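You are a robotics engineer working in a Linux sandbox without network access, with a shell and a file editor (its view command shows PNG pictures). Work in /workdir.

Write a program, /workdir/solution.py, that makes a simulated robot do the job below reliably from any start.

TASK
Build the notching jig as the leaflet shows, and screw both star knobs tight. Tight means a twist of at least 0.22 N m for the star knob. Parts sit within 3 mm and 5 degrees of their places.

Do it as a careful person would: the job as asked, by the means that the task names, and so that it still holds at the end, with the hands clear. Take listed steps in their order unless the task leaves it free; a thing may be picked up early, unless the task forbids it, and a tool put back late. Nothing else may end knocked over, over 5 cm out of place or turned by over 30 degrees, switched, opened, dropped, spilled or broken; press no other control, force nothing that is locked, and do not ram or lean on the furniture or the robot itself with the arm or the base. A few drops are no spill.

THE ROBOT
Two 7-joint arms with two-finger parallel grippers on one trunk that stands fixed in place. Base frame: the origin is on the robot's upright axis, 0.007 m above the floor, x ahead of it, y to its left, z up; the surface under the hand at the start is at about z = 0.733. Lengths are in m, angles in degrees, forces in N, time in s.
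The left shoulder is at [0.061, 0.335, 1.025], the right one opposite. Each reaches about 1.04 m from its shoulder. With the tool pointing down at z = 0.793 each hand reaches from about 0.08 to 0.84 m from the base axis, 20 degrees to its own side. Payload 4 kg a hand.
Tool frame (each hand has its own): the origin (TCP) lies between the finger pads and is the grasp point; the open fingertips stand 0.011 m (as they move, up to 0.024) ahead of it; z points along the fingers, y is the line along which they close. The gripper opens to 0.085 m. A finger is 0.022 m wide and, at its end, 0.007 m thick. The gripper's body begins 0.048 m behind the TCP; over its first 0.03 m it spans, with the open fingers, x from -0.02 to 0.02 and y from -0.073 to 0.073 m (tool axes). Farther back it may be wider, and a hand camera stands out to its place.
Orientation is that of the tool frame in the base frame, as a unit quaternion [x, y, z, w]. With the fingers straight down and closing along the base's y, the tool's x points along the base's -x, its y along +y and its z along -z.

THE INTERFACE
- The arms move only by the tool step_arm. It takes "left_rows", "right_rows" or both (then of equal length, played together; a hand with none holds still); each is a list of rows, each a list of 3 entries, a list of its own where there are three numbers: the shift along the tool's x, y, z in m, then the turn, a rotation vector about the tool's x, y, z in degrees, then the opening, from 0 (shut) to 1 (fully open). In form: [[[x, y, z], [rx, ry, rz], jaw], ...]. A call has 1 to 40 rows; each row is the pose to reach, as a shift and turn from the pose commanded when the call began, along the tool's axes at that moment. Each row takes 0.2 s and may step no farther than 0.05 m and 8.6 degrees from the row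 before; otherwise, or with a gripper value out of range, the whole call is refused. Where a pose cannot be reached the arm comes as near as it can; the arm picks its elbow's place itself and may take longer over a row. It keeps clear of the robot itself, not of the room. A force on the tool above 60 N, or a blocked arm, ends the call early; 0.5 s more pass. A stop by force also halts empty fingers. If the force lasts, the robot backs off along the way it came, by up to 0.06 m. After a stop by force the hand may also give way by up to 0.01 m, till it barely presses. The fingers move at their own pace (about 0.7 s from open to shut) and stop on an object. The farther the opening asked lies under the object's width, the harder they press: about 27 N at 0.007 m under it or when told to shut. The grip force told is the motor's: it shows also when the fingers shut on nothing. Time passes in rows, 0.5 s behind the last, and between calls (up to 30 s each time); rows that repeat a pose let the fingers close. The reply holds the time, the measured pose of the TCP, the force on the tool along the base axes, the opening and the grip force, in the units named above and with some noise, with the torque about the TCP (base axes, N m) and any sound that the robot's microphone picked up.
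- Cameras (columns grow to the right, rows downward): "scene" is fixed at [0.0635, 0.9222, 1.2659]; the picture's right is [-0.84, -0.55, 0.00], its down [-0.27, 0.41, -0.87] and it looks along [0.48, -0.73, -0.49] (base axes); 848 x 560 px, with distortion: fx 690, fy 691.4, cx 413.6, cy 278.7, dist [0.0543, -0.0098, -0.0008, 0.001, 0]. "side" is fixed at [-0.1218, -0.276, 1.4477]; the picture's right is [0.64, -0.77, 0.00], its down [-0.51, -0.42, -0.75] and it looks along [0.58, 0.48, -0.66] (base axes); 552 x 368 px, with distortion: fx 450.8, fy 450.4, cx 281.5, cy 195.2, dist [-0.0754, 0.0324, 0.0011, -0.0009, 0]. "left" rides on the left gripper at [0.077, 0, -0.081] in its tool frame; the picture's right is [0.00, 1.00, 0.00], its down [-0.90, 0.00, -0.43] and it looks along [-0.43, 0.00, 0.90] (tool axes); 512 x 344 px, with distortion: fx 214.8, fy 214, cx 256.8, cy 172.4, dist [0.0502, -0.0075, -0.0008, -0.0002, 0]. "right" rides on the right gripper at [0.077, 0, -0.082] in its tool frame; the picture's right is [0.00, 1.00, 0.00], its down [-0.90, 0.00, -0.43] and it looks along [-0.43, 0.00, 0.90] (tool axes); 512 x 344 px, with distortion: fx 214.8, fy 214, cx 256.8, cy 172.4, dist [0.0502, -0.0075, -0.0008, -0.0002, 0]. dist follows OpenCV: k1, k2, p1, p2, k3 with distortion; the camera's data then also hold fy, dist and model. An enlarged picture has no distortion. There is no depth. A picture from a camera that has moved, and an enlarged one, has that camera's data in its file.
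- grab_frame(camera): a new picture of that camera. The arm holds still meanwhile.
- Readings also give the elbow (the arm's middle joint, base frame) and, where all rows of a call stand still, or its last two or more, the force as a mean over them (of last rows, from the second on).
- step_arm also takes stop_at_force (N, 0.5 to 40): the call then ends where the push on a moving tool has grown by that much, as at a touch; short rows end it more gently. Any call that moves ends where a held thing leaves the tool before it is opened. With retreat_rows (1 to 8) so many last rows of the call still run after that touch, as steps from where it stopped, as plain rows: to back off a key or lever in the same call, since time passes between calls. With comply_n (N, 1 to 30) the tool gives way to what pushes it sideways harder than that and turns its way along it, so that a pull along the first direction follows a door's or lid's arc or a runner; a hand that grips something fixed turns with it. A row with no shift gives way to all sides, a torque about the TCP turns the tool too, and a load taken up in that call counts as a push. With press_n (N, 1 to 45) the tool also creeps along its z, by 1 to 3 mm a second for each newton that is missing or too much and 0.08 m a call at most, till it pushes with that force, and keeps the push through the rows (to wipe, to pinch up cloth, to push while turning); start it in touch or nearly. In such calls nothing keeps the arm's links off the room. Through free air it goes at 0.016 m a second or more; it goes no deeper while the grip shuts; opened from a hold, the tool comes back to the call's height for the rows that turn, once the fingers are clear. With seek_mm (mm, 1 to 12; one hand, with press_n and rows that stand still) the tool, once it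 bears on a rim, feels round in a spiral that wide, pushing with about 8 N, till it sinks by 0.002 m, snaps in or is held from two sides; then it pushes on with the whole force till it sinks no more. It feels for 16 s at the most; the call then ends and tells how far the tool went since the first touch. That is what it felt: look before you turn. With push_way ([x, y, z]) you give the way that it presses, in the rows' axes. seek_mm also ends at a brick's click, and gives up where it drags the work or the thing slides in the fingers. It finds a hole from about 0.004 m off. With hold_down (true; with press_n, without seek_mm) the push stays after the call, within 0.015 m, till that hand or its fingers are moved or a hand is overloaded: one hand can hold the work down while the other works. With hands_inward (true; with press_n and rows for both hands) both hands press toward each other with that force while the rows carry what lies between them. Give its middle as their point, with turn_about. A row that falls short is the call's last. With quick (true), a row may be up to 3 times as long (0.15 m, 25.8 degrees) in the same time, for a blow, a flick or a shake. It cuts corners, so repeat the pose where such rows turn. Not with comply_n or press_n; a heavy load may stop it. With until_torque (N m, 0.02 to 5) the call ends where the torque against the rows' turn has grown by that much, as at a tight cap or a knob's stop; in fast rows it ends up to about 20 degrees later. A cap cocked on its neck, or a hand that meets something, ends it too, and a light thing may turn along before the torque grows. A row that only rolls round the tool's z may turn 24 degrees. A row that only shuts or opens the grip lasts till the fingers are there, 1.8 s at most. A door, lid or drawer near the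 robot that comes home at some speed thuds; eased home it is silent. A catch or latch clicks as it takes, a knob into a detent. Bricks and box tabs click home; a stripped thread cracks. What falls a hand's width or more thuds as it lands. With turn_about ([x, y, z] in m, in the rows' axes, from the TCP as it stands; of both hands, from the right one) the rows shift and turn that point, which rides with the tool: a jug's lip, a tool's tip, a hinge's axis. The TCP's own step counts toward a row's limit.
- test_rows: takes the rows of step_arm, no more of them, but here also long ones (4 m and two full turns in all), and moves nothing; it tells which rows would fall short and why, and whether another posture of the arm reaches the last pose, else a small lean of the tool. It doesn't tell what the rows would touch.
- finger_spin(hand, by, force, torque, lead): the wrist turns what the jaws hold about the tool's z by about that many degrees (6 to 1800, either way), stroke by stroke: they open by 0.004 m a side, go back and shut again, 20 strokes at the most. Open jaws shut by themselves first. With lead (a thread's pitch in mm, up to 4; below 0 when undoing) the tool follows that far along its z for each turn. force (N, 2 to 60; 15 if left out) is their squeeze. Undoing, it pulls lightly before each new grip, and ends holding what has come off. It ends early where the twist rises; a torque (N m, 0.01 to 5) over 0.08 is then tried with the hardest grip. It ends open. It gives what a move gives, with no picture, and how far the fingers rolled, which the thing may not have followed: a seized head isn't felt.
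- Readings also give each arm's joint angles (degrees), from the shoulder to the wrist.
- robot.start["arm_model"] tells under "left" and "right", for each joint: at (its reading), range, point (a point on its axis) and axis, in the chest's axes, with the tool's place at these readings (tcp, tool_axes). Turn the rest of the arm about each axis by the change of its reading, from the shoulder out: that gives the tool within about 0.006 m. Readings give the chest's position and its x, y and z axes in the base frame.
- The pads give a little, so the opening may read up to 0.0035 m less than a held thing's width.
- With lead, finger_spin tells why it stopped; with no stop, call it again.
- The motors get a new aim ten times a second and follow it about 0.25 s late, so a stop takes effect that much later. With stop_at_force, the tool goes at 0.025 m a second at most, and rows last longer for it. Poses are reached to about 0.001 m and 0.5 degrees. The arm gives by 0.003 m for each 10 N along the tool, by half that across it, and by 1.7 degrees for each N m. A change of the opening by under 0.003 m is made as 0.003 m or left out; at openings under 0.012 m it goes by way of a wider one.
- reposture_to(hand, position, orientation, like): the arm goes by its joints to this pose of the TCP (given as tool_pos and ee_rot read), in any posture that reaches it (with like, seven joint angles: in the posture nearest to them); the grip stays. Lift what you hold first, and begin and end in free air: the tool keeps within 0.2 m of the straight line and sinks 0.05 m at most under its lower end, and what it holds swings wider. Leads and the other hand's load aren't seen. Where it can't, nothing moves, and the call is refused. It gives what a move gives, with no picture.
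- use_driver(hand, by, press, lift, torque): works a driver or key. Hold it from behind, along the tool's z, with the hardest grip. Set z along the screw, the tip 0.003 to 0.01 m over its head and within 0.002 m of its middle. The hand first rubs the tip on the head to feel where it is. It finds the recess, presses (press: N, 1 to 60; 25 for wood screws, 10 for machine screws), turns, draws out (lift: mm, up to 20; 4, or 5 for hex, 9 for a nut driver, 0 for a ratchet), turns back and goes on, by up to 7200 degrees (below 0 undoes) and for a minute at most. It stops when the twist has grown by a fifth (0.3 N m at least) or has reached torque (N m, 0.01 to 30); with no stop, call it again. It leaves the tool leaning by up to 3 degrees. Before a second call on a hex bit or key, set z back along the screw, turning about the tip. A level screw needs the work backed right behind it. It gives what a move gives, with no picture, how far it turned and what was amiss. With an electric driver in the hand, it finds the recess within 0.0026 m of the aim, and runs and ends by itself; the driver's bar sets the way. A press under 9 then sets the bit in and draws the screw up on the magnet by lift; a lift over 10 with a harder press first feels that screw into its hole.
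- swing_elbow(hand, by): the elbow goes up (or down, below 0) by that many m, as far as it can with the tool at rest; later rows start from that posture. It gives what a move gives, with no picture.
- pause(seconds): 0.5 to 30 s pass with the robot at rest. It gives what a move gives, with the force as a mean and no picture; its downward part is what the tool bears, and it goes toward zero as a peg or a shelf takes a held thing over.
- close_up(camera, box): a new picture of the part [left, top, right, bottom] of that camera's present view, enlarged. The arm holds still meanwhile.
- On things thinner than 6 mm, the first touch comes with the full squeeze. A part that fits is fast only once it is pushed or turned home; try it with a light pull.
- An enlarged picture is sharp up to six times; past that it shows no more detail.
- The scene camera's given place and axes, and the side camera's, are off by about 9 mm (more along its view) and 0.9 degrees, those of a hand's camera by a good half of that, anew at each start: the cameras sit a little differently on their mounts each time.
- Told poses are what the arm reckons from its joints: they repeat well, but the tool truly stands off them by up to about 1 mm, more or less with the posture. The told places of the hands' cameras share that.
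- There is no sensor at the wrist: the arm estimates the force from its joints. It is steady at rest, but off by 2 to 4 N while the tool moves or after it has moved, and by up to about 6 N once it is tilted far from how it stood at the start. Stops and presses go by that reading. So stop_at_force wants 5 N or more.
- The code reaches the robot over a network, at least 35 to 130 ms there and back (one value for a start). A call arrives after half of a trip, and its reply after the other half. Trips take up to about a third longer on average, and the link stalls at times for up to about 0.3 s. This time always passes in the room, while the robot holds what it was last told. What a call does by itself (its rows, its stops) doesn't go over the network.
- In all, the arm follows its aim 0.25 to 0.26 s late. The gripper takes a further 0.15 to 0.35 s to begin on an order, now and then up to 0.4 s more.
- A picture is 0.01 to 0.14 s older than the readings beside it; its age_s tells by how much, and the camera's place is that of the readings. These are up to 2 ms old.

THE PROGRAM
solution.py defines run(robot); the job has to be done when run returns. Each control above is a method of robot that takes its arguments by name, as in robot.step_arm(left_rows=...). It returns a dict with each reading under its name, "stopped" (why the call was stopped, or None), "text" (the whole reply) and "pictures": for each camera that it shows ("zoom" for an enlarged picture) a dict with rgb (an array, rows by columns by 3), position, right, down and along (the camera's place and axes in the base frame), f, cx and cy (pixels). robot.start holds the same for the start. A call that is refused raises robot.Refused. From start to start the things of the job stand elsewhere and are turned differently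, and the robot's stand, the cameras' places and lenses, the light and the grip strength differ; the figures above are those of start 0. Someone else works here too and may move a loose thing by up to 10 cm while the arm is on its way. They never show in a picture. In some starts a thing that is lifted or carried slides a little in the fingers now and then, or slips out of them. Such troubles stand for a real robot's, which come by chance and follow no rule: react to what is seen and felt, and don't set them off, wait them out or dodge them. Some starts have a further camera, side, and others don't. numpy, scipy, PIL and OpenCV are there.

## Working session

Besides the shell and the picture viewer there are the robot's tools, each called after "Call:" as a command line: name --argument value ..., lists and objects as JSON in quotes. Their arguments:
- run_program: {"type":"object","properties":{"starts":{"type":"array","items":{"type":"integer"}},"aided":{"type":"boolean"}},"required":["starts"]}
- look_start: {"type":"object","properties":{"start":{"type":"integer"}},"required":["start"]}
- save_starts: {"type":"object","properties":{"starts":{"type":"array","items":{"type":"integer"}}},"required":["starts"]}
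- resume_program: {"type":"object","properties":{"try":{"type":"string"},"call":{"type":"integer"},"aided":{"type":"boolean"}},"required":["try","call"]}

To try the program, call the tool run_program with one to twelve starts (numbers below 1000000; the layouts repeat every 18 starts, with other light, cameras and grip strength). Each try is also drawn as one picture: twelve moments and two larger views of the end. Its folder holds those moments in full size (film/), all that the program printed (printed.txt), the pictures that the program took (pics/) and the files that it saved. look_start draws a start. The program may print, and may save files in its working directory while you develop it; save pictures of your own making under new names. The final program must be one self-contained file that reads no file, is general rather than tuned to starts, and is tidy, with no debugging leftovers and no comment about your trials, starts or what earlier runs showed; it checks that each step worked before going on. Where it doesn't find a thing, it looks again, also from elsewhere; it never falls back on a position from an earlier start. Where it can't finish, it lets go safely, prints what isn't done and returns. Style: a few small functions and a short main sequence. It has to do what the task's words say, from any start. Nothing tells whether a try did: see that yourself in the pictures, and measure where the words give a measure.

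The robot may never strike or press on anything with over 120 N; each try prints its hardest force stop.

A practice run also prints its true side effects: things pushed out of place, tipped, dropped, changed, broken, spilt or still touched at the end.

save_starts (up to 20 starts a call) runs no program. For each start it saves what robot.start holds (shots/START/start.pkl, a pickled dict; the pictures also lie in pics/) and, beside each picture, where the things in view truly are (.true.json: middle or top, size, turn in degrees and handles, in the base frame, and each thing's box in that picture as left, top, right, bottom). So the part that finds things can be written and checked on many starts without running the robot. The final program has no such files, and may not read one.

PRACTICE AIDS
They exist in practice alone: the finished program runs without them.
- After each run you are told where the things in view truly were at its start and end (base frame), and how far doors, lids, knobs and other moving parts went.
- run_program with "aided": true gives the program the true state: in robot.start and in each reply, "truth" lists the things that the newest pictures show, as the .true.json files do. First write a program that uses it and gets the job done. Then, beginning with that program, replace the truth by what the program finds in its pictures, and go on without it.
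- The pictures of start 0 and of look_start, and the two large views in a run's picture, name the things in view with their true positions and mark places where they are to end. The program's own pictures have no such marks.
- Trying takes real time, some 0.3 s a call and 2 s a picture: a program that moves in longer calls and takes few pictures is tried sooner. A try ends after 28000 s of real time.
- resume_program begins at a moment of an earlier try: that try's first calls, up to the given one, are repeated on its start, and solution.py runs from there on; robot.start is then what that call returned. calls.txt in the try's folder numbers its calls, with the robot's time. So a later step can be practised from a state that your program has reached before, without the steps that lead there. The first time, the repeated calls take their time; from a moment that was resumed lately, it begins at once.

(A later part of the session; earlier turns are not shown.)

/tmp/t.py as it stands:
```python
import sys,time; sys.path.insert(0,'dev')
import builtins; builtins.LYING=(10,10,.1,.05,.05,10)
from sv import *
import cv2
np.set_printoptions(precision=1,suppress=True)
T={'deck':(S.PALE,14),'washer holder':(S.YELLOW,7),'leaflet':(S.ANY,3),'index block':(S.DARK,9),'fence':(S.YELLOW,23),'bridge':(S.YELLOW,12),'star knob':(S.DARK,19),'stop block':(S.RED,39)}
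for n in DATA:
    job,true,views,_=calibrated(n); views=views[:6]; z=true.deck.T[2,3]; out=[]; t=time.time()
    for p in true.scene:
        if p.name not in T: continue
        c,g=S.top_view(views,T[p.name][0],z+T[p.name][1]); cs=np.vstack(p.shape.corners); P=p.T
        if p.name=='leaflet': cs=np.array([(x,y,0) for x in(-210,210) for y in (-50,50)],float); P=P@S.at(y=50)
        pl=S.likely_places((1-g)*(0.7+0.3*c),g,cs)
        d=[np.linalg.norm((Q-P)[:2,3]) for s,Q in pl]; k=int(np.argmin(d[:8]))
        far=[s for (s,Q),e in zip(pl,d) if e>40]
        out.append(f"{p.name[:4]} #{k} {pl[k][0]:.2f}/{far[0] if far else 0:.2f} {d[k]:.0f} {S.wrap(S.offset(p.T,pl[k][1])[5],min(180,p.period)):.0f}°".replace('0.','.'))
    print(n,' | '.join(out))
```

View /workdir/pics/a.png

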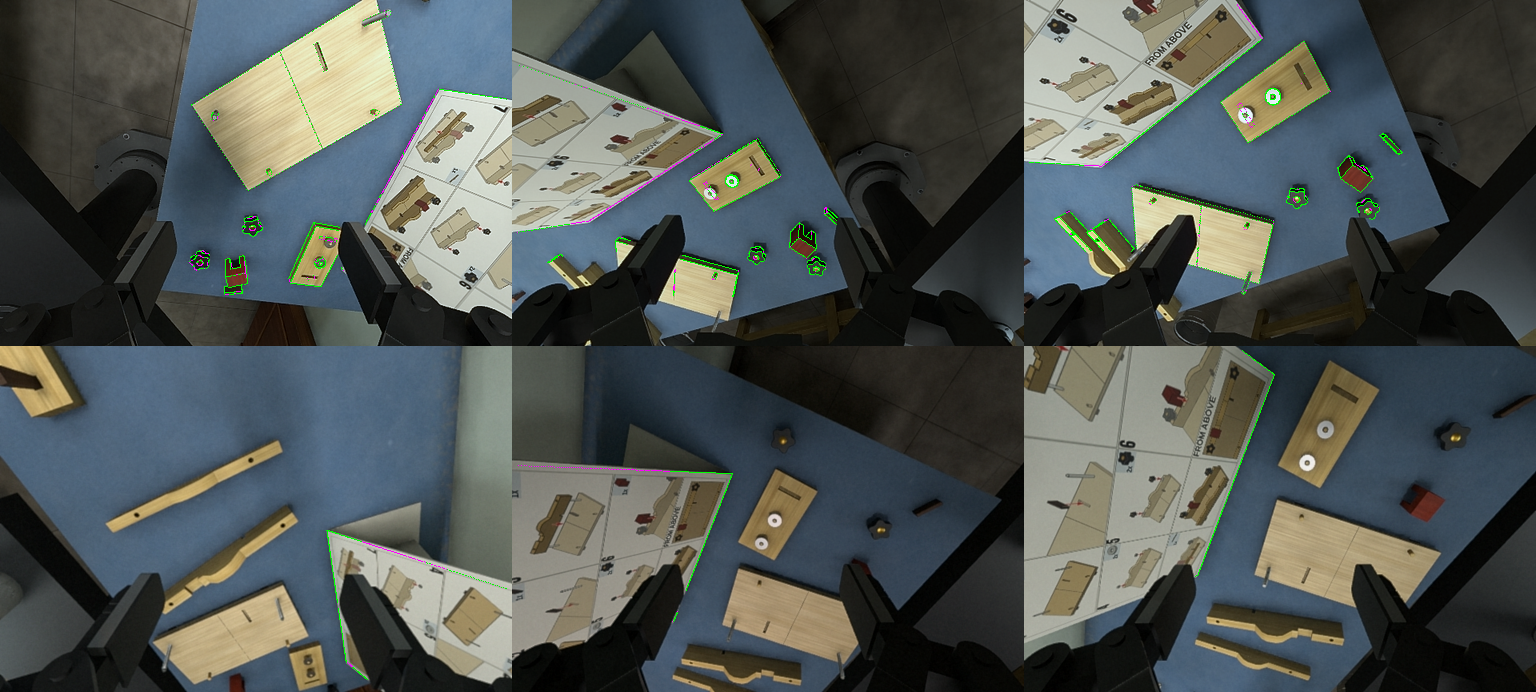

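```bash
cd /workdir && ls dev dev/src && wc -l dev/src/* && cat dev/build.sh && cat dev/src/a_geometry.py dev/src/b_shapes.py
```

```text
dev:
build.sh
colors.py
dims.py
dims2.py
dims3.py
ed.py
findtest.py
ins.sh
lg.sh
lib0.py
lib1.py
plans.py
replay.py
sheet.py
show.py
src
state.py
survey.py
sv.pkl
sv.py
tail_aided.py
tail_log.py
tail_state.py
tail_x.py
tr.py
truth.py
v1fit.pkl
views0.pkl
views1.pkl
vis.py

dev/src:
a_geometry.py
b_shapes.py
c_fit.py
d_hand.py
e_find.py
f_job.py
  154 dev/src/a_geometry.py
   91 dev/src/b_shapes.py
  182 dev/src/c_fit.py
  182 dev/src/d_hand.py
   38 dev/src/e_find.py
  509 dev/src/f_job.py
 1156 total
#!/bin/bash
cd /workdir; cat dev/src/*.py > solution.py; for t in "$@"; do cat dev/tail_$t.py >> solution.py; done; python3 -m py_compile solution.py && rm -rf __pycache__
"""Builds the notching jig in the leaflet's order and tightens its star knobs.

The parts are found by their outlines on the blue table and measured by fitting their edges in
the hand cameras' pictures. Poses are 4 x 4 matrices in the base frame; all lengths are in mm.
"""
import itertools
from collections import namedtuple
from functools import lru_cache
from operator import itemgetter

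import cv2
import numpy as np
from numpy.linalg import inv, norm
from scipy.spatial import ConvexHull
from scipy.spatial.distance import cdist
from scipy.spatial.transform import Rotation

UP = np.array([0.0, 0.0, 1.0])
FIRST = itemgetter(0)
TABLE_COLOUR = np.array([72.0, 92.0, 112.0])
CELL = 2
GRID = np.dstack(np.mgrid[120:1040:CELL, -480:800:CELL])  # where the parts are looked for
LEANS = range(-40, 41, 10)  # degrees by which a hand may lean on a part
CARRY_HEIGHT = 108  # above the table
LEAD = 1.25  # of the studs' thread
STROKE = 144  # degrees that a knob is turned with one grip
TIGHT = 0.22  # N m
SURE = 0.65  # share of a part's edges that has to show to leave no doubt

# Tones: the least and the most blueness, redness and brightness (the table's is about 0.8).
ANY = (-1.0, -1.0, 0.0), (1.0, 1.0, 99.0)
PALE = (-1.0, -1.0, 0.85), (0.08, 0.2, 99.0)
YELLOW = (-1.0, -1.0, 0.6), (-0.21, 0.2, 99.0)
GREY = (-0.14, -1.0, 0.6), (0.1, 0.04, 99.0)
DARK = (-1.0, -1.0, 0.0), (0.11, 0.27, 1.05)
RED = (-1.0, 0.27, 0.0), (0.0, 1.0, 99.0)


class Trouble(Exception):
    """A step did not work out."""


# ---------------------------------------------------------------- poses

def pose(shift=(0, 0, 0), turn=(0, 0, 0)):
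    """The pose with this shift and this rotation vector (degrees)."""
    T = np.eye(4)
    T[:3, :3] = cv2.Rodrigues(np.radians(np.array(turn, float)))[0]
    T[:3, 3] = shift
    return T


def at(x=0, y=0, z=0, yaw=0):
    return pose((x, y, z), (0, 0, yaw))


def offset(A, B):
    """Shift and rotation vector that lead from A to B, along A's axes."""
    T = inv(A) @ B
    return np.r_[T[:3, 3], Rotation.from_matrix(T[:3, :3]).as_rotvec(degrees=True)]


def apply(T, points):
    return np.asarray(points, float) @ T[:3, :3].T + T[:3, 3]


def wrap(angle, period=360):
    return (angle + period / 2) % period - period / 2


def bearing(v):
    return np.degrees(np.arctan2(v[1], v[0]))


def unit(v):
    return v / np.maximum(norm(v, axis=-1, keepdims=True), 1e-9)


# ---------------------------------------------------------------- shapes

class Shape:
    """Convex solids, with points and tangents along the edges that show in a picture."""

    def __init__(self):
        self.solids, self.corners, self.posts = [], [], []
        self.edges = np.zeros((0, 6))

    def solid(self, corners):
        self.corners.append(np.array(list(corners), float))
        self.solids.append(np.unique(ConvexHull(self.corners[-1]).equations.round(5), axis=0))
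        return self

    def line(self, *points):
        for a, b in zip(np.array(points, float), np.array(points[1:], float)):
            n = int(norm(b - a) / 0.713) + 1
            along = a + np.outer((np.arange(n) + 0.5) / n, b - a)
            self.edges = np.r_[self.edges, np.c_[along, np.tile(unit(b - a), (n, 1))]]
        return self

    def loop(self, *points):
        return self.line(*points, points[0])

    def ring(self, x, y, z, r):
        return self.loop(*circle(x, y, z, r, 48))

    def post(self, x, y, z0, z1, r):
        self.posts.append((x, y, z0, z1, r))
        return self.solid(np.r_[circle(x, y, z0, r, 10), circle(x, y, z1, r, 10)])

    def block(self, xs, ys, zs):
        return self.solid(itertools.product(xs, ys, zs))

    def profile(self, outline, width):
        """The edges of an outline in x and z that is drawn out along y."""
        for y in (-width / 2, width / 2):
            self.loop(*[(x, y, z) for x, z in outline])
        ways = unit(np.roll(outline, -1, axis=0) - np.array(outline, float))
        for (x, z), before, after in zip(outline, np.roll(ways, 1, axis=0), ways):
            if before @ after < 0.87:
                self.line((x, -width / 2, z), (x, width / 2, z))
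        return self

    def edges_from(self, eye):
        """All edges, with the flanks of the posts as this eye sees them."""
        edges = [self.edges]
        for x, y, z0, z1, r in self.posts:
            way = eye[:2] - (x, y)
            spread = np.arccos(min(1, r / norm(way)))
            for a in np.radians(bearing(way)) + np.array([-spread, spread]):
                edges.append([(x + r * np.cos(a), y + r * np.sin(a), z, 0, 0, 1)
                              for z in np.linspace(z0, z1, int((z1 - z0) / 0.713) + 1)])
        return np.vstack(edges)

    def hides(self, points, eye):
        """Which points cannot be seen from the eye (all in the shape's own frame)."""
        hidden = np.zeros(len(points), bool)
        rays = unit(eye - points)
        for planes in self.solids:
            rate = rays @ planes[:, :3].T + 1e-9
            meets = -(points @ planes[:, :3].T + planes[:, 3]) / rate
            enters = np.where(rate < 0, meets, 0).max(axis=1).clip(0)
            hidden |= np.where(rate > 0, meets, np.inf).min(axis=1) - enters > 0.7
        return hidden

    def distance(self, points):
        """About how far each point lies outside the shape."""
        return np.min([(points @ s[:, :3].T + s[:, 3]).max(axis=1) for s in self.solids], axis=0)


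def circle(x, y, z, r, n):
    a = np.arange(n) * 2 * np.pi / n
    return np.c_[x + r * np.cos(a), y + r * np.sin(a), np.full(n, z)]


def slab(length, width, z0, z1):
    x, y = length / 2, width / 2
    return Shape().profile([(-x, z0), (x, z0), (x, z1), (-x, z1)], width).block((-x, x), (-y, y), (z0, z1))


def hump(half, foot, top):
    side = [(half, foot), (22, foot + 0.8 * (top - foot)), (10, top)]
    return side + [(-x, z) for x, z in side[::-1]]


def deck_shape():
    shape = slab(300, 170, 8, 20).loop((48.7, 27.5, 20), (55.3, 27.5, 20), (55.3, 68.5, 20), (48.7, 68.5, 20))
    for side in (-1, 1):
        shape.line((0.45 * side, -85, 20), (0.45 * side, 85, 20))
        shape.post(125 * side, 58, 20, 71.5, 4).ring(125 * side, 58, 73.2, 3)
        shape.post(100 * side, -70, 20, 32.8, 4).ring(100 * side, -70, 20, 4).ring(100 * side, -70, 32.8, 4)
    return shape


def index_shape():
    return slab(40, 6, 1, 17).line((19, -2, 18), (19, 2, 18)).line((-19, -2, 18), (-19, 2, 18))


def fence_shape():
    top, ys = hump(41, 42, 62), (-10, 10)
    outline = [(-150, 0), (48, 0), (48, 12.6), (56, 12.6), (56, 0), (150, 0), (150, 42), *top,
               (-52.5, 42), (-52.5, 34), (-83.5, 34), (-83.5, 42), (-150, 42)]
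    shape = Shape().profile(outline, 20).ring(-125, 0, 42, 4.5).ring(125, 0, 42, 4.5)
    shape.block((-150, -83.5), ys, (0, 42)).block((-84, -52), ys, (0, 34)).block((-52.5, 150), ys, (0, 42))
    return shape.solid((x, y, z) for x, z in top for y in ys)


def bridge_shape():
    top, ys = hump(40, 24, 38), (-9, 9)
    shape = Shape().profile([(-150, 0), (150, 0), (150, 24), *top, (-150, 24)], 18)
    shape.ring(-100, 0, 24, 4.25).ring(100, 0, 24, 4.25).block((-150, 150), ys, (0, 24))
    return shape.solid((x, y, z) for x, z in top for y in ys)


def stop_shape():
    side, ys = [(10.4, 30.2), (10.4, 0.3), (20.2, 0.3), (20.2, 47.7)], (-14.7, 14.7)
    shape = Shape().profile(side + [(-x, z) for x, z in side[::-1]], 29.4).block((-20.2, 20.2), ys, (30.2, 47.7))
    return shape.block((-20.2, -10.4), ys, (0.3, 47.7)).block((10.4, 20.2), ys, (0.3, 47.7))


def washer_shape():
    return Shape().post(0, 0, 0, 3, 12).ring(0, 0, 0, 12).ring(0, 0, 3, 12).ring(0, 0, 3, 4.3)


def knob_shape():
    shape = Shape().post(0, 0, 0, 13, 9.1).ring(0, 0, 0, 9.1).ring(0, 0, 25.4, 6)
    rims = [circle(0, 0, z, 17 + 2.85 * np.cos(np.arange(50) * np.pi / 5), 50) for z in (13.2, 24.7)]
    for lobe in range(0, 50, 10):
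        shape.solid(rim[(lobe + k) % 50] for rim in rims for k in (-5, -1, 0, 1, 5, 25))
    return shape.loop(*rims[0]).loop(*rims[1])


def holder_shape():
    shape = slab(160, 80, 0, 14).loop((51, -21, 14), (59, -21, 14), (59, 21, 14), (51, 21, 14))
    return shape.post(-52, 0, 14, 24, 8).post(2, 0, 14, 24, 8)


def leaflet_shape():
    """The leaflet on its stand, leaning back along y."""
    shape = Shape().loop((-210, -96, 0), (210, -96, 0), (210, 38, 265), (-210, 38, 265))
    return shape.solid((x, y, z) for x in (-210, 210) for y, z in ((-96, 0), (96, 0), (38, 265)))


def fingertips(opening):
    """How far the fingertips stand ahead of the TCP."""
    return np.sqrt(57.15 ** 2 - (opening / 2 - 6) ** 2) - 33.15


def gripper_shape(opening):
    shape, y, z = Shape(), opening / 2, fingertips(opening)
    for side in (-1, 1):
        shape.block((-11.5, 11.5), (side * (y - 0.5), side * (y + 8.5)), (z - 40, z + 0.3))
        shape.solid((x, side * (y + out), z - back) for x in (-9, 9) for out, back in ((5, 2), (15, 12), (18, 45), (5, 45)))
        knuckle = [(y - 1, z - 39), (y + 22, z - 39), (y + 34, z - 52), (73, -66), (50, -90), (5, -90)]
        shape.solid((x, side * out, along) for x in (-21, 21) for out, along in knuckle)
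    return shape.block((-24, 24), (-40, 40), (-90, -47))


@lru_cache
def hand_points(opening):
    """Points all over a hand, its camera and its wrist, to judge the room that it needs."""
    shape = gripper_shape(opening).block((55, 110), (-24, 24), (-115, -66)).block((-70, 100), (-48, 48), (-310, -100))
    spans = [np.linspace(a, b, 5) for corners in shape.corners for a, b in itertools.combinations(corners, 2)]
    return np.unique(np.vstack(spans).round(2), axis=0)
```

```bash
cd /workdir && cat dev/src/c_fit.py dev/src/d_hand.py
```

```text
# ---------------------------------------------------------------- measuring by edges

class Body:
    """Something whose pose T can be fitted: a part, a hand's stance, or a camera on its hand.
    A body that is attached to a carrier moves with it."""

    def __init__(self, T, shape=None, name=""):
        self.local, self.carrier, self.shape, self.name = T, None, shape, name

    @property
    def T(self):
        return self.carrier.T @ self.local if self.carrier else self.local

    @T.setter
    def T(self, T):
        self.local = inv(self.carrier.T) @ T if self.carrier else T

    def attach(self, carrier):
        T, self.carrier = self.T, carrier
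        self.T = T

    def gap(self, points):
        return self.shape.distance(apply(inv(self.T), points)).min()

    def hides(self, points, eye):
        back = inv(self.T)
        return self.shape.hides(apply(back, points), apply(back, eye))


class View:
    """A hand camera's picture. The hand's stance carries the fingers' shape."""

    def __init__(self, picture, stance, mount):
        self.stance, self.mount = stance, mount
        self.f, self.middle = picture["f"], np.array([picture["cx"], picture["cy"]])
        self.rgb = balanced(picture["rgb"].astype(np.float32))

    @property
    def camera(self):
        return self.stance.T @ self.mount.T

    def project(self, points):
        p = apply(inv(self.camera), points)
        return self.middle + self.f * p[..., :2] / np.maximum(p[..., 2:], 1)

    def shows(self, points, others=(), rim=4):
        """Which points lie in the picture, hidden by neither the fingers nor the others."""
        px = self.project(points)
        seen = np.all((px > rim) & (px < np.array(self.rgb.shape[1::-1]) - 1 - rim), axis=1)
        for body in (self.stance, *others):
            seen[seen] = ~body.hides(points[seen], self.camera[:3, 3])
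        return seen


def blueness(rgb):
    return (rgb[..., 2] - rgb[..., 0]) / (rgb[..., 2] + rgb[..., 0] + 6)


def balanced(rgb):
    """The picture without its colour cast, as judged by the table."""
    table = (blueness(cv2.blur(rgb, (5, 5))) > 0.09) & (rgb[..., 2] > 45)
    if table.mean() < 0.03:
        return rgb
    gain = TABLE_COLOUR / np.median(rgb[table], axis=0)
    return rgb * (gain / gain[1]).astype(np.float32)


def like_table(rgb):
    return np.clip((blueness(rgb) - 0.08) / 0.07, 0, 1)


def sample(image, px):
    px = px.astype(np.float32)
    return cv2.remap(image, px[..., 0], px[..., 1], cv2.INTER_LINEAR, borderMode=cv2.BORDER_REPLICATE)


class Edges:
    """The visible edge points of a part in a view, and the contrast found across each of them."""

    def __init__(self, view, part, scene, reach):
        self.view, self.part = view, part
        eye = view.camera[:3, 3]
        edges = part.shape.edges_from(apply(inv(part.T), eye))
        edges = edges[view.shows(apply(part.T, edges[:, :3]))]
        edges = edges[::len(edges) // 500 + 1]
        edges = edges[view.shows(apply(part.T, edges[:, :3]), {part, *scene})]
        self.points = edges[:, :3]
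        if len(edges) == 0:
            return
        world, tangents = apply(part.T, self.points), edges[:, 3:] @ part.T[:3, :3].T
        self.px = view.project(world)
        along = unit(view.project(world + 0.1 * tangents) - self.px)
        self.normals = along[:, ::-1] * (1, -1)
        self.scale = view.f / apply(inv(view.camera), world)[:, 2]
        span = np.ceil(reach * np.median(self.scale)) + 4
        self.steps = np.arange(-span, span + 0.1, 0.5)
        across = self.px[:, None] + self.steps[:, None] * self.normals[:, None]
        colours = np.mean([sample(view.rgb, across + k * along[:, None]) for k in (-1.5, -0.5, 0.5, 1.5)], axis=0)
        colours = cv2.GaussianBlur(colours, (9, 1), 1.4)
        self.slope = norm(np.gradient(colours, 0.5, axis=1), axis=2)
        contrast = self.slope / (norm(colours, axis=2) + 40)
        peaks = (self.slope >= np.roll(self.slope, 1, 1)) & (self.slope > np.roll(self.slope, -1, 1))
        peaks[:, :2] = peaks[:, -2:] = False
        self.merit = peaks * contrast ** 2 / (contrast ** 2 + 0.04 ** 2) * self.plausible(world, colours, scene)

    def plausible(self, world, colours, scene):
        """Favours steps that have the table on just the side where the model has it."""
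        eye = self.view.camera[:3, 3]
        aside = self.normals @ self.view.camera[:3, :2].T * np.maximum(0.8, 1.2 / self.scale)[:, None]
        table = like_table(colours)
        merit = 1.0
        for sign in (-1, 1):
            behind = eye + 1.5 * (world + sign * aside - eye)
            covered = np.any([body.hides(behind, eye) for body in {self.part, *scene}], axis=0)
            seen = table[:, np.clip(np.arange(len(self.steps)) + sign * 5, 0, len(self.steps) - 1)]
            merit = merit * np.where(covered[:, None], 1 - 0.7 * seen, 0.4 + 0.6 * seen)
        return merit

    def match(self, reach):
        """For each point: how many pixels off the best step near it lies, and its merit."""
        now = ((self.view.project(apply(self.part.T, self.points)) - self.px) * self.normals).sum(axis=1)
        spread = np.maximum(reach * self.scale, 1.5)[:, None]
        rows = np.arange(len(now))
        k = np.argmax(self.merit * np.exp(-((self.steps - now[:, None]) / spread) ** 2), axis=1)
        k = k.clip(1, len(self.steps) - 2)
        a, b, c = (self.slope[rows, k + i] for i in (-1, 0, 1))
        fine = (0.25 * (a - c) / np.minimum(a - 2 * b + c, -1e-6)).clip(-0.5, 0.5)
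        return self.steps[k] + fine - now, self.merit[rows, k]

    def rates(self, free):
        """How the points move across their edges, in pixels, as each free body shifts and turns."""
        camera, world = self.view.camera, apply(self.part.T, self.points)
        p = apply(inv(camera), world)
        pull = np.c_[self.normals, -(self.normals * p[:, :2]).sum(axis=1) / p[:, 2]]
        pull = pull @ camera[:3, :3].T * (self.view.f / p[:, 2:])
        frames = {self.part: (self.part.T, 1), self.view.stance: (self.view.stance.T, -1), self.view.mount: (camera, -1)}
        J = np.zeros((len(p), len(free), 6))
        for i, body in enumerate(free):
            if body in frames:
                T, sign = frames[body]
                own = sign * pull @ T[:3, :3]
                J[:, i] = np.c_[own, np.radians(np.cross(apply(inv(T), world), own))]
        return J.reshape(len(p), -1)


def fit(views, parts, free, reach, scene=()):
    """Moves the free bodies ({body: leeway in its six ways}) till the parts' edges lie on those
    in the pictures, looking `reach` mm to each side. Returns how well they agree then."""
    before = {body: body.T for body in free}
    stiffness = 1 / np.concatenate([np.array(v, float) for v in free.values()]) ** 2
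    while True:
        found = [Edges(view, part, (*parts, *scene), 1.5 * reach) for view in views for part in parts]
        found = [edges for edges in found if len(edges.points)]
        for _ in range(8):
            H = np.diag(stiffness)
            g = stiffness * np.concatenate([offset(body.T, before[body]) for body in free])
            for edges in found:
                miss, merit = edges.match(reach)
                weight = merit / (1 + (miss / np.maximum(reach * edges.scale, 1)) ** 2) ** 2
                weight /= np.maximum(reach * edges.scale / 2, 1.2) ** 2
                J = edges.rates(free)
                H, g = H + J.T @ (J * weight[:, None]), g + J.T @ (weight * miss)
            for body, step in zip(free, np.linalg.solve(H, g).reshape(-1, 6)):
                body.T = body.T @ pose(step[:3], step[3:])
            reach *= 0.85
        if reach < 0.3:
            return agreement(views, parts, scene)


def agreement(views, parts, scene=()):
    """The share of edge points that lie on edges in the pictures, for the worst way of shifting."""
    met, counted = np.zeros(3), np.full(3, 2.0)
    for view, part in itertools.product(views, parts):
        edges = Edges(view, part, (*parts, *scene), 0.5)
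        if len(edges.points):
            miss, merit = edges.match(0.3)
            weights = abs(unit(edges.rates([part])[:, :3]))
            met += ((abs(miss) < np.maximum(1, 0.3 * edges.scale)) & (merit > 0.15)) @ weights
            counted += weights.sum(axis=0)
    return (met / counted)[:2].min()


# ---------------------------------------------------------------- hands

DOWN = pose(turn=(0, 180, 0))


def upright(place, yaw, lean=(0, 0, 0)):
    """A tool pose that points down, turned by yaw and then leant by a level rotation vector."""
    return pose(place, lean) @ at(yaw=yaw) @ DOWN


def yaw_and_lean(T):
    lean = unit(np.cross(-UP, T[:3, 2])) * np.degrees(np.arccos(np.clip(-T[2, 2], -1, 1)))
    return bearing((pose(turn=-lean) @ T @ DOWN)[:, 0]), lean


def camera_pose(picture):
    axes = Rotation.from_matrix(np.c_[picture["right"], picture["down"], picture["along"]])
    return pose(1000 * np.array(picture["position"]), axes.as_rotvec(degrees=True))


class Hand:
    """One arm with its gripper and its camera. T is the tool's measured pose."""

    def __init__(self, robot, side):
        self.robot, self.side, self.opening, self.load = robot, side, 85, None
        self.sign = 1 if side == "left" else -1
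        self.note(robot.start)
        model = robot.start["arm_model"][side]
        joints = 1000 * np.array([*model["point"][1::2], model["tcp"]])
        self.shoulder = 1000 * np.array(robot.start["chest position"]) + joints[0]
        self.upper_arm, self.forearm, self.length = norm(np.diff(joints, axis=0), axis=1)
        self.lens = robot.start["pictures"][side]
        self.told_mount = inv(self.T) @ camera_pose(self.lens)
        self.mount = Body(self.told_mount)
        self.rest = upright((330, 500 * self.sign, 1060), 180 + 30 * self.sign)

    def note(self, reply):
        self.reply = reply
        turn = Rotation.from_quat(self.reading("ee_rot")).as_rotvec(degrees=True)
        self.T = pose(1000 * self.reading("tool_pos"), turn)
        return reply["stopped"]

    def reading(self, name):
        return np.array(self.reply[f"{self.side}_{name}"])

    @property
    def width(self):
        return 1000 * float(self.reading("gripper_width"))

    @property
    def gripping(self):
        return self.opening == 0 and self.width > 3

    def joints(self, T):
        """Where elbow and wrist are for this tool pose, with the elbow up."""
        wrist = T[:3, 3] - self.length * T[:3, 2]
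        far, way = norm(wrist - self.shoulder), unit(wrist - self.shoulder)
        along = np.clip((self.forearm ** 2 - self.upper_arm ** 2 + far ** 2) / (2 * far * self.forearm), -1, 1)
        return wrist - self.forearm * (along * way - np.sqrt(1 - along ** 2) * unit(UP - way * way[2])), wrist

    def links(self, T):
        elbow, wrist = self.joints(T)
        return np.r_[np.linspace(elbow, wrist, 8), np.linspace(wrist, apply(T, (0, 0, -90)), 8)]

    def posture(self, T):
        """The arm's stretch (1 is straight), the wrist's bend and its roll."""
        elbow, wrist = self.joints(T)
        forearm = unit(wrist - elbow) @ T[:3, :3]
        return norm(wrist - self.shoulder) / (self.upper_arm + self.forearm), np.degrees(np.arccos(forearm[2])), bearing(forearm)

    def strain(self, T):
        """How awkward a pose is for this arm; infinite where it is out of reach."""
        stretch, bend, roll = self.posture(T)
        if not (0.345 < stretch < 0.985 and 12 < bend < 110):
            return np.inf
        return (30 * max(stretch - 0.93, 0.42 - stretch, 0) + max(30 - bend, 0) / 10
                + abs(roll) / 400 + max(abs(roll) - 150, 0) / 8)

    def play(self, poses, start=None, **options):
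        """One call through these poses; tells why it was stopped, if it was."""
        steps = [offset(self.T if start is None else start, T) for T in poses]
        rows = [[(step[:3] / 1000).tolist(), step[3:].tolist(), float(self.opening) / 85] for step in steps]
        return self.note(self.robot.step_arm(**{f"{self.side}_rows": rows}, **options))

    def route(self, goal, detour=0, pace=30):
        """Poses on the way to the goal, turning the way that the wrist allows. With a detour the
        turn is made that much nearer to the robot."""
        (yaw, lean), (goal_yaw, goal_lean) = yaw_and_lean(self.T), yaw_and_lean(goal)
        wrist = -self.sign * self.reading("joint angles")[6]
        roll = self.posture(goal)[2] - wrist - wrap(self.posture(self.T)[2] - wrist)
        turn = roll + wrap(goal_yaw - yaw - roll)
        stops = [np.r_[self.T[:3, 3], yaw, lean], np.r_[goal[:3, 3], yaw + turn, goal_lean]]
        if detour:
            middle = (stops[0][:3] + stops[1][:3]) / 2
            middle += detour * unit((self.shoulder - middle) * (1, 1, 0))
            stops[1:1] = [np.r_[middle, stop[3:]] for stop in stops]
        poses = []
        for a, b in zip(stops, stops[1:]):
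            rows = int(max(norm((b - a)[:3]) / pace, norm((b - a)[3:]) / 7)) + 1
            poses += [upright(v[:3], v[3], v[4:]) for v in np.linspace(a, b, rows + 1)[1:]]
        return poses

    def follow(self, poses):
        poses, start = [*poses, poses[-1], poses[-1]], self.T
        for k in range(0, len(poses), 16):
            stopped = self.play(poses[k:k + 16], start)
            start = poses[k:k + 16][-1]
            miss = offset(self.T, start)
            if stopped or norm(miss[:3]) > 15 or norm(miss[3:]) > 6:
                raise Trouble(f"the {self.side} hand's move ended early ({stopped or 'out of reach'})")

    def move(self, goal, pace=30):
        self.follow(self.route(goal, pace=pace))

    def settle(self, goal, within=0.3):
        """Small corrections, till the tool stands right over the goal."""
        for attempt in range(10):
            aside, turned = norm(goal[:2, 3] - self.T[:2, 3]), abs(offset(self.T, goal)[3:]).max()
            if max(aside, turned, abs(goal[2, 3] - self.T[2, 3]) / 3) < within * (1 + attempt / 10):
                return
            self.move(goal)

    def lower(self, by, step=1.5, force=8):
        """Straight down, stopping at a touch. Returns how far the tool stayed short."""
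        floor = self.T[2, 3] - by
        depths = np.linspace(0, by, min(int(by / step), 37) + 2)[1:]
        self.play([at(z=-depth) @ self.T for depth in (*depths, by)], stop_at_force=force)
        return self.T[2, 3] - floor

    def rise(self, by):
        """Straight up, gently at first."""
        heights = by * np.linspace(0, 1, int(np.sqrt(by)) + 2)[1:] ** 2
        self.follow([at(z=height) @ self.T for height in heights])

    def press(self, **options):
        self.play([self.T] * 6, push_way=(-UP @ self.T[:3, :3]).tolist(), **options)

    def twist(self, about, by, pace=8, **options):
        """Turns clockwise round an upright thread, sinking as the thread does."""
        axis = at(*about[:3, 3])
        angles = [*np.linspace(0, by, int(abs(by) / pace) + 2)[1:], by]
        return self.play([axis @ at(z=-a * LEAD / 360, yaw=-a) @ inv(axis) @ self.T for a in angles], **options)

    def mean_twist(self, about, step):
        """Turns on in six small steps. The arm's estimate of the twist scatters, so it is averaged."""
        readings = []
        for _ in range(6):
            self.twist(about, step, 2)
            readings.append(self.reading("torque")[2])
        return np.mean(readings)

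    def straighten(self):
        """To the resting pose, with the elbow up."""
        like = [-self.sign * bearing(self.rest[:3, 3] - self.shoulder), 0, 0, 105, 0, 75, 0]
        if abs(self.reading("joint angles") - like).max() > 25 or norm(offset(self.T, self.rest)[:3]) > 20:
            self.note(self.robot.reposture_to(hand=self.side, position=(self.rest[:3, 3] / 1000).tolist(), like=like,
                                              orientation=Rotation.from_matrix(self.rest[:3, :3]).as_quat().tolist()))

    def jaws(self, opening):
        self.opening = opening
        self.play([self.T] * 3)

    def look(self, *regions):
        """One enlarged picture of each region (some points, or None for all there is to see)."""
        pictures = [self.robot.close_up(camera=self.side, box=self.box(region))["pictures"]["zoom"] for region in regions]
        self.T = camera_pose(pictures[-1]) @ inv(self.told_mount)
        stance = Body(self.T, gripper_shape(self.width))
        return [View(picture, stance, self.mount) for picture in pictures]

    def box(self, region):
        size = np.array(self.lens["rgb"].shape[1::-1])
        if region is None:
            return [0, 0, *size.tolist()]
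        p = apply(inv(self.T @ self.mount.T), region)
        rays = (p[:, :2] / np.maximum(p[:, 2:], 1)).clip(-2, 2)
        rays *= 1 + self.lens["dist"][0] * (rays ** 2).sum(axis=1, keepdims=True)
        px = (rays * self.lens["f"] + (self.lens["cx"], self.lens["cy"])).clip(0, size)
        half = size * np.clip(((np.ptp(px, axis=0) + 16) / size).max(), 1 / 6, 1) / 2
        middle = np.clip((px.min(axis=0) + px.max(axis=0)) / 2, half, size - half)
        return [int(v) for v in (*(middle - half), *(middle + half))]
```

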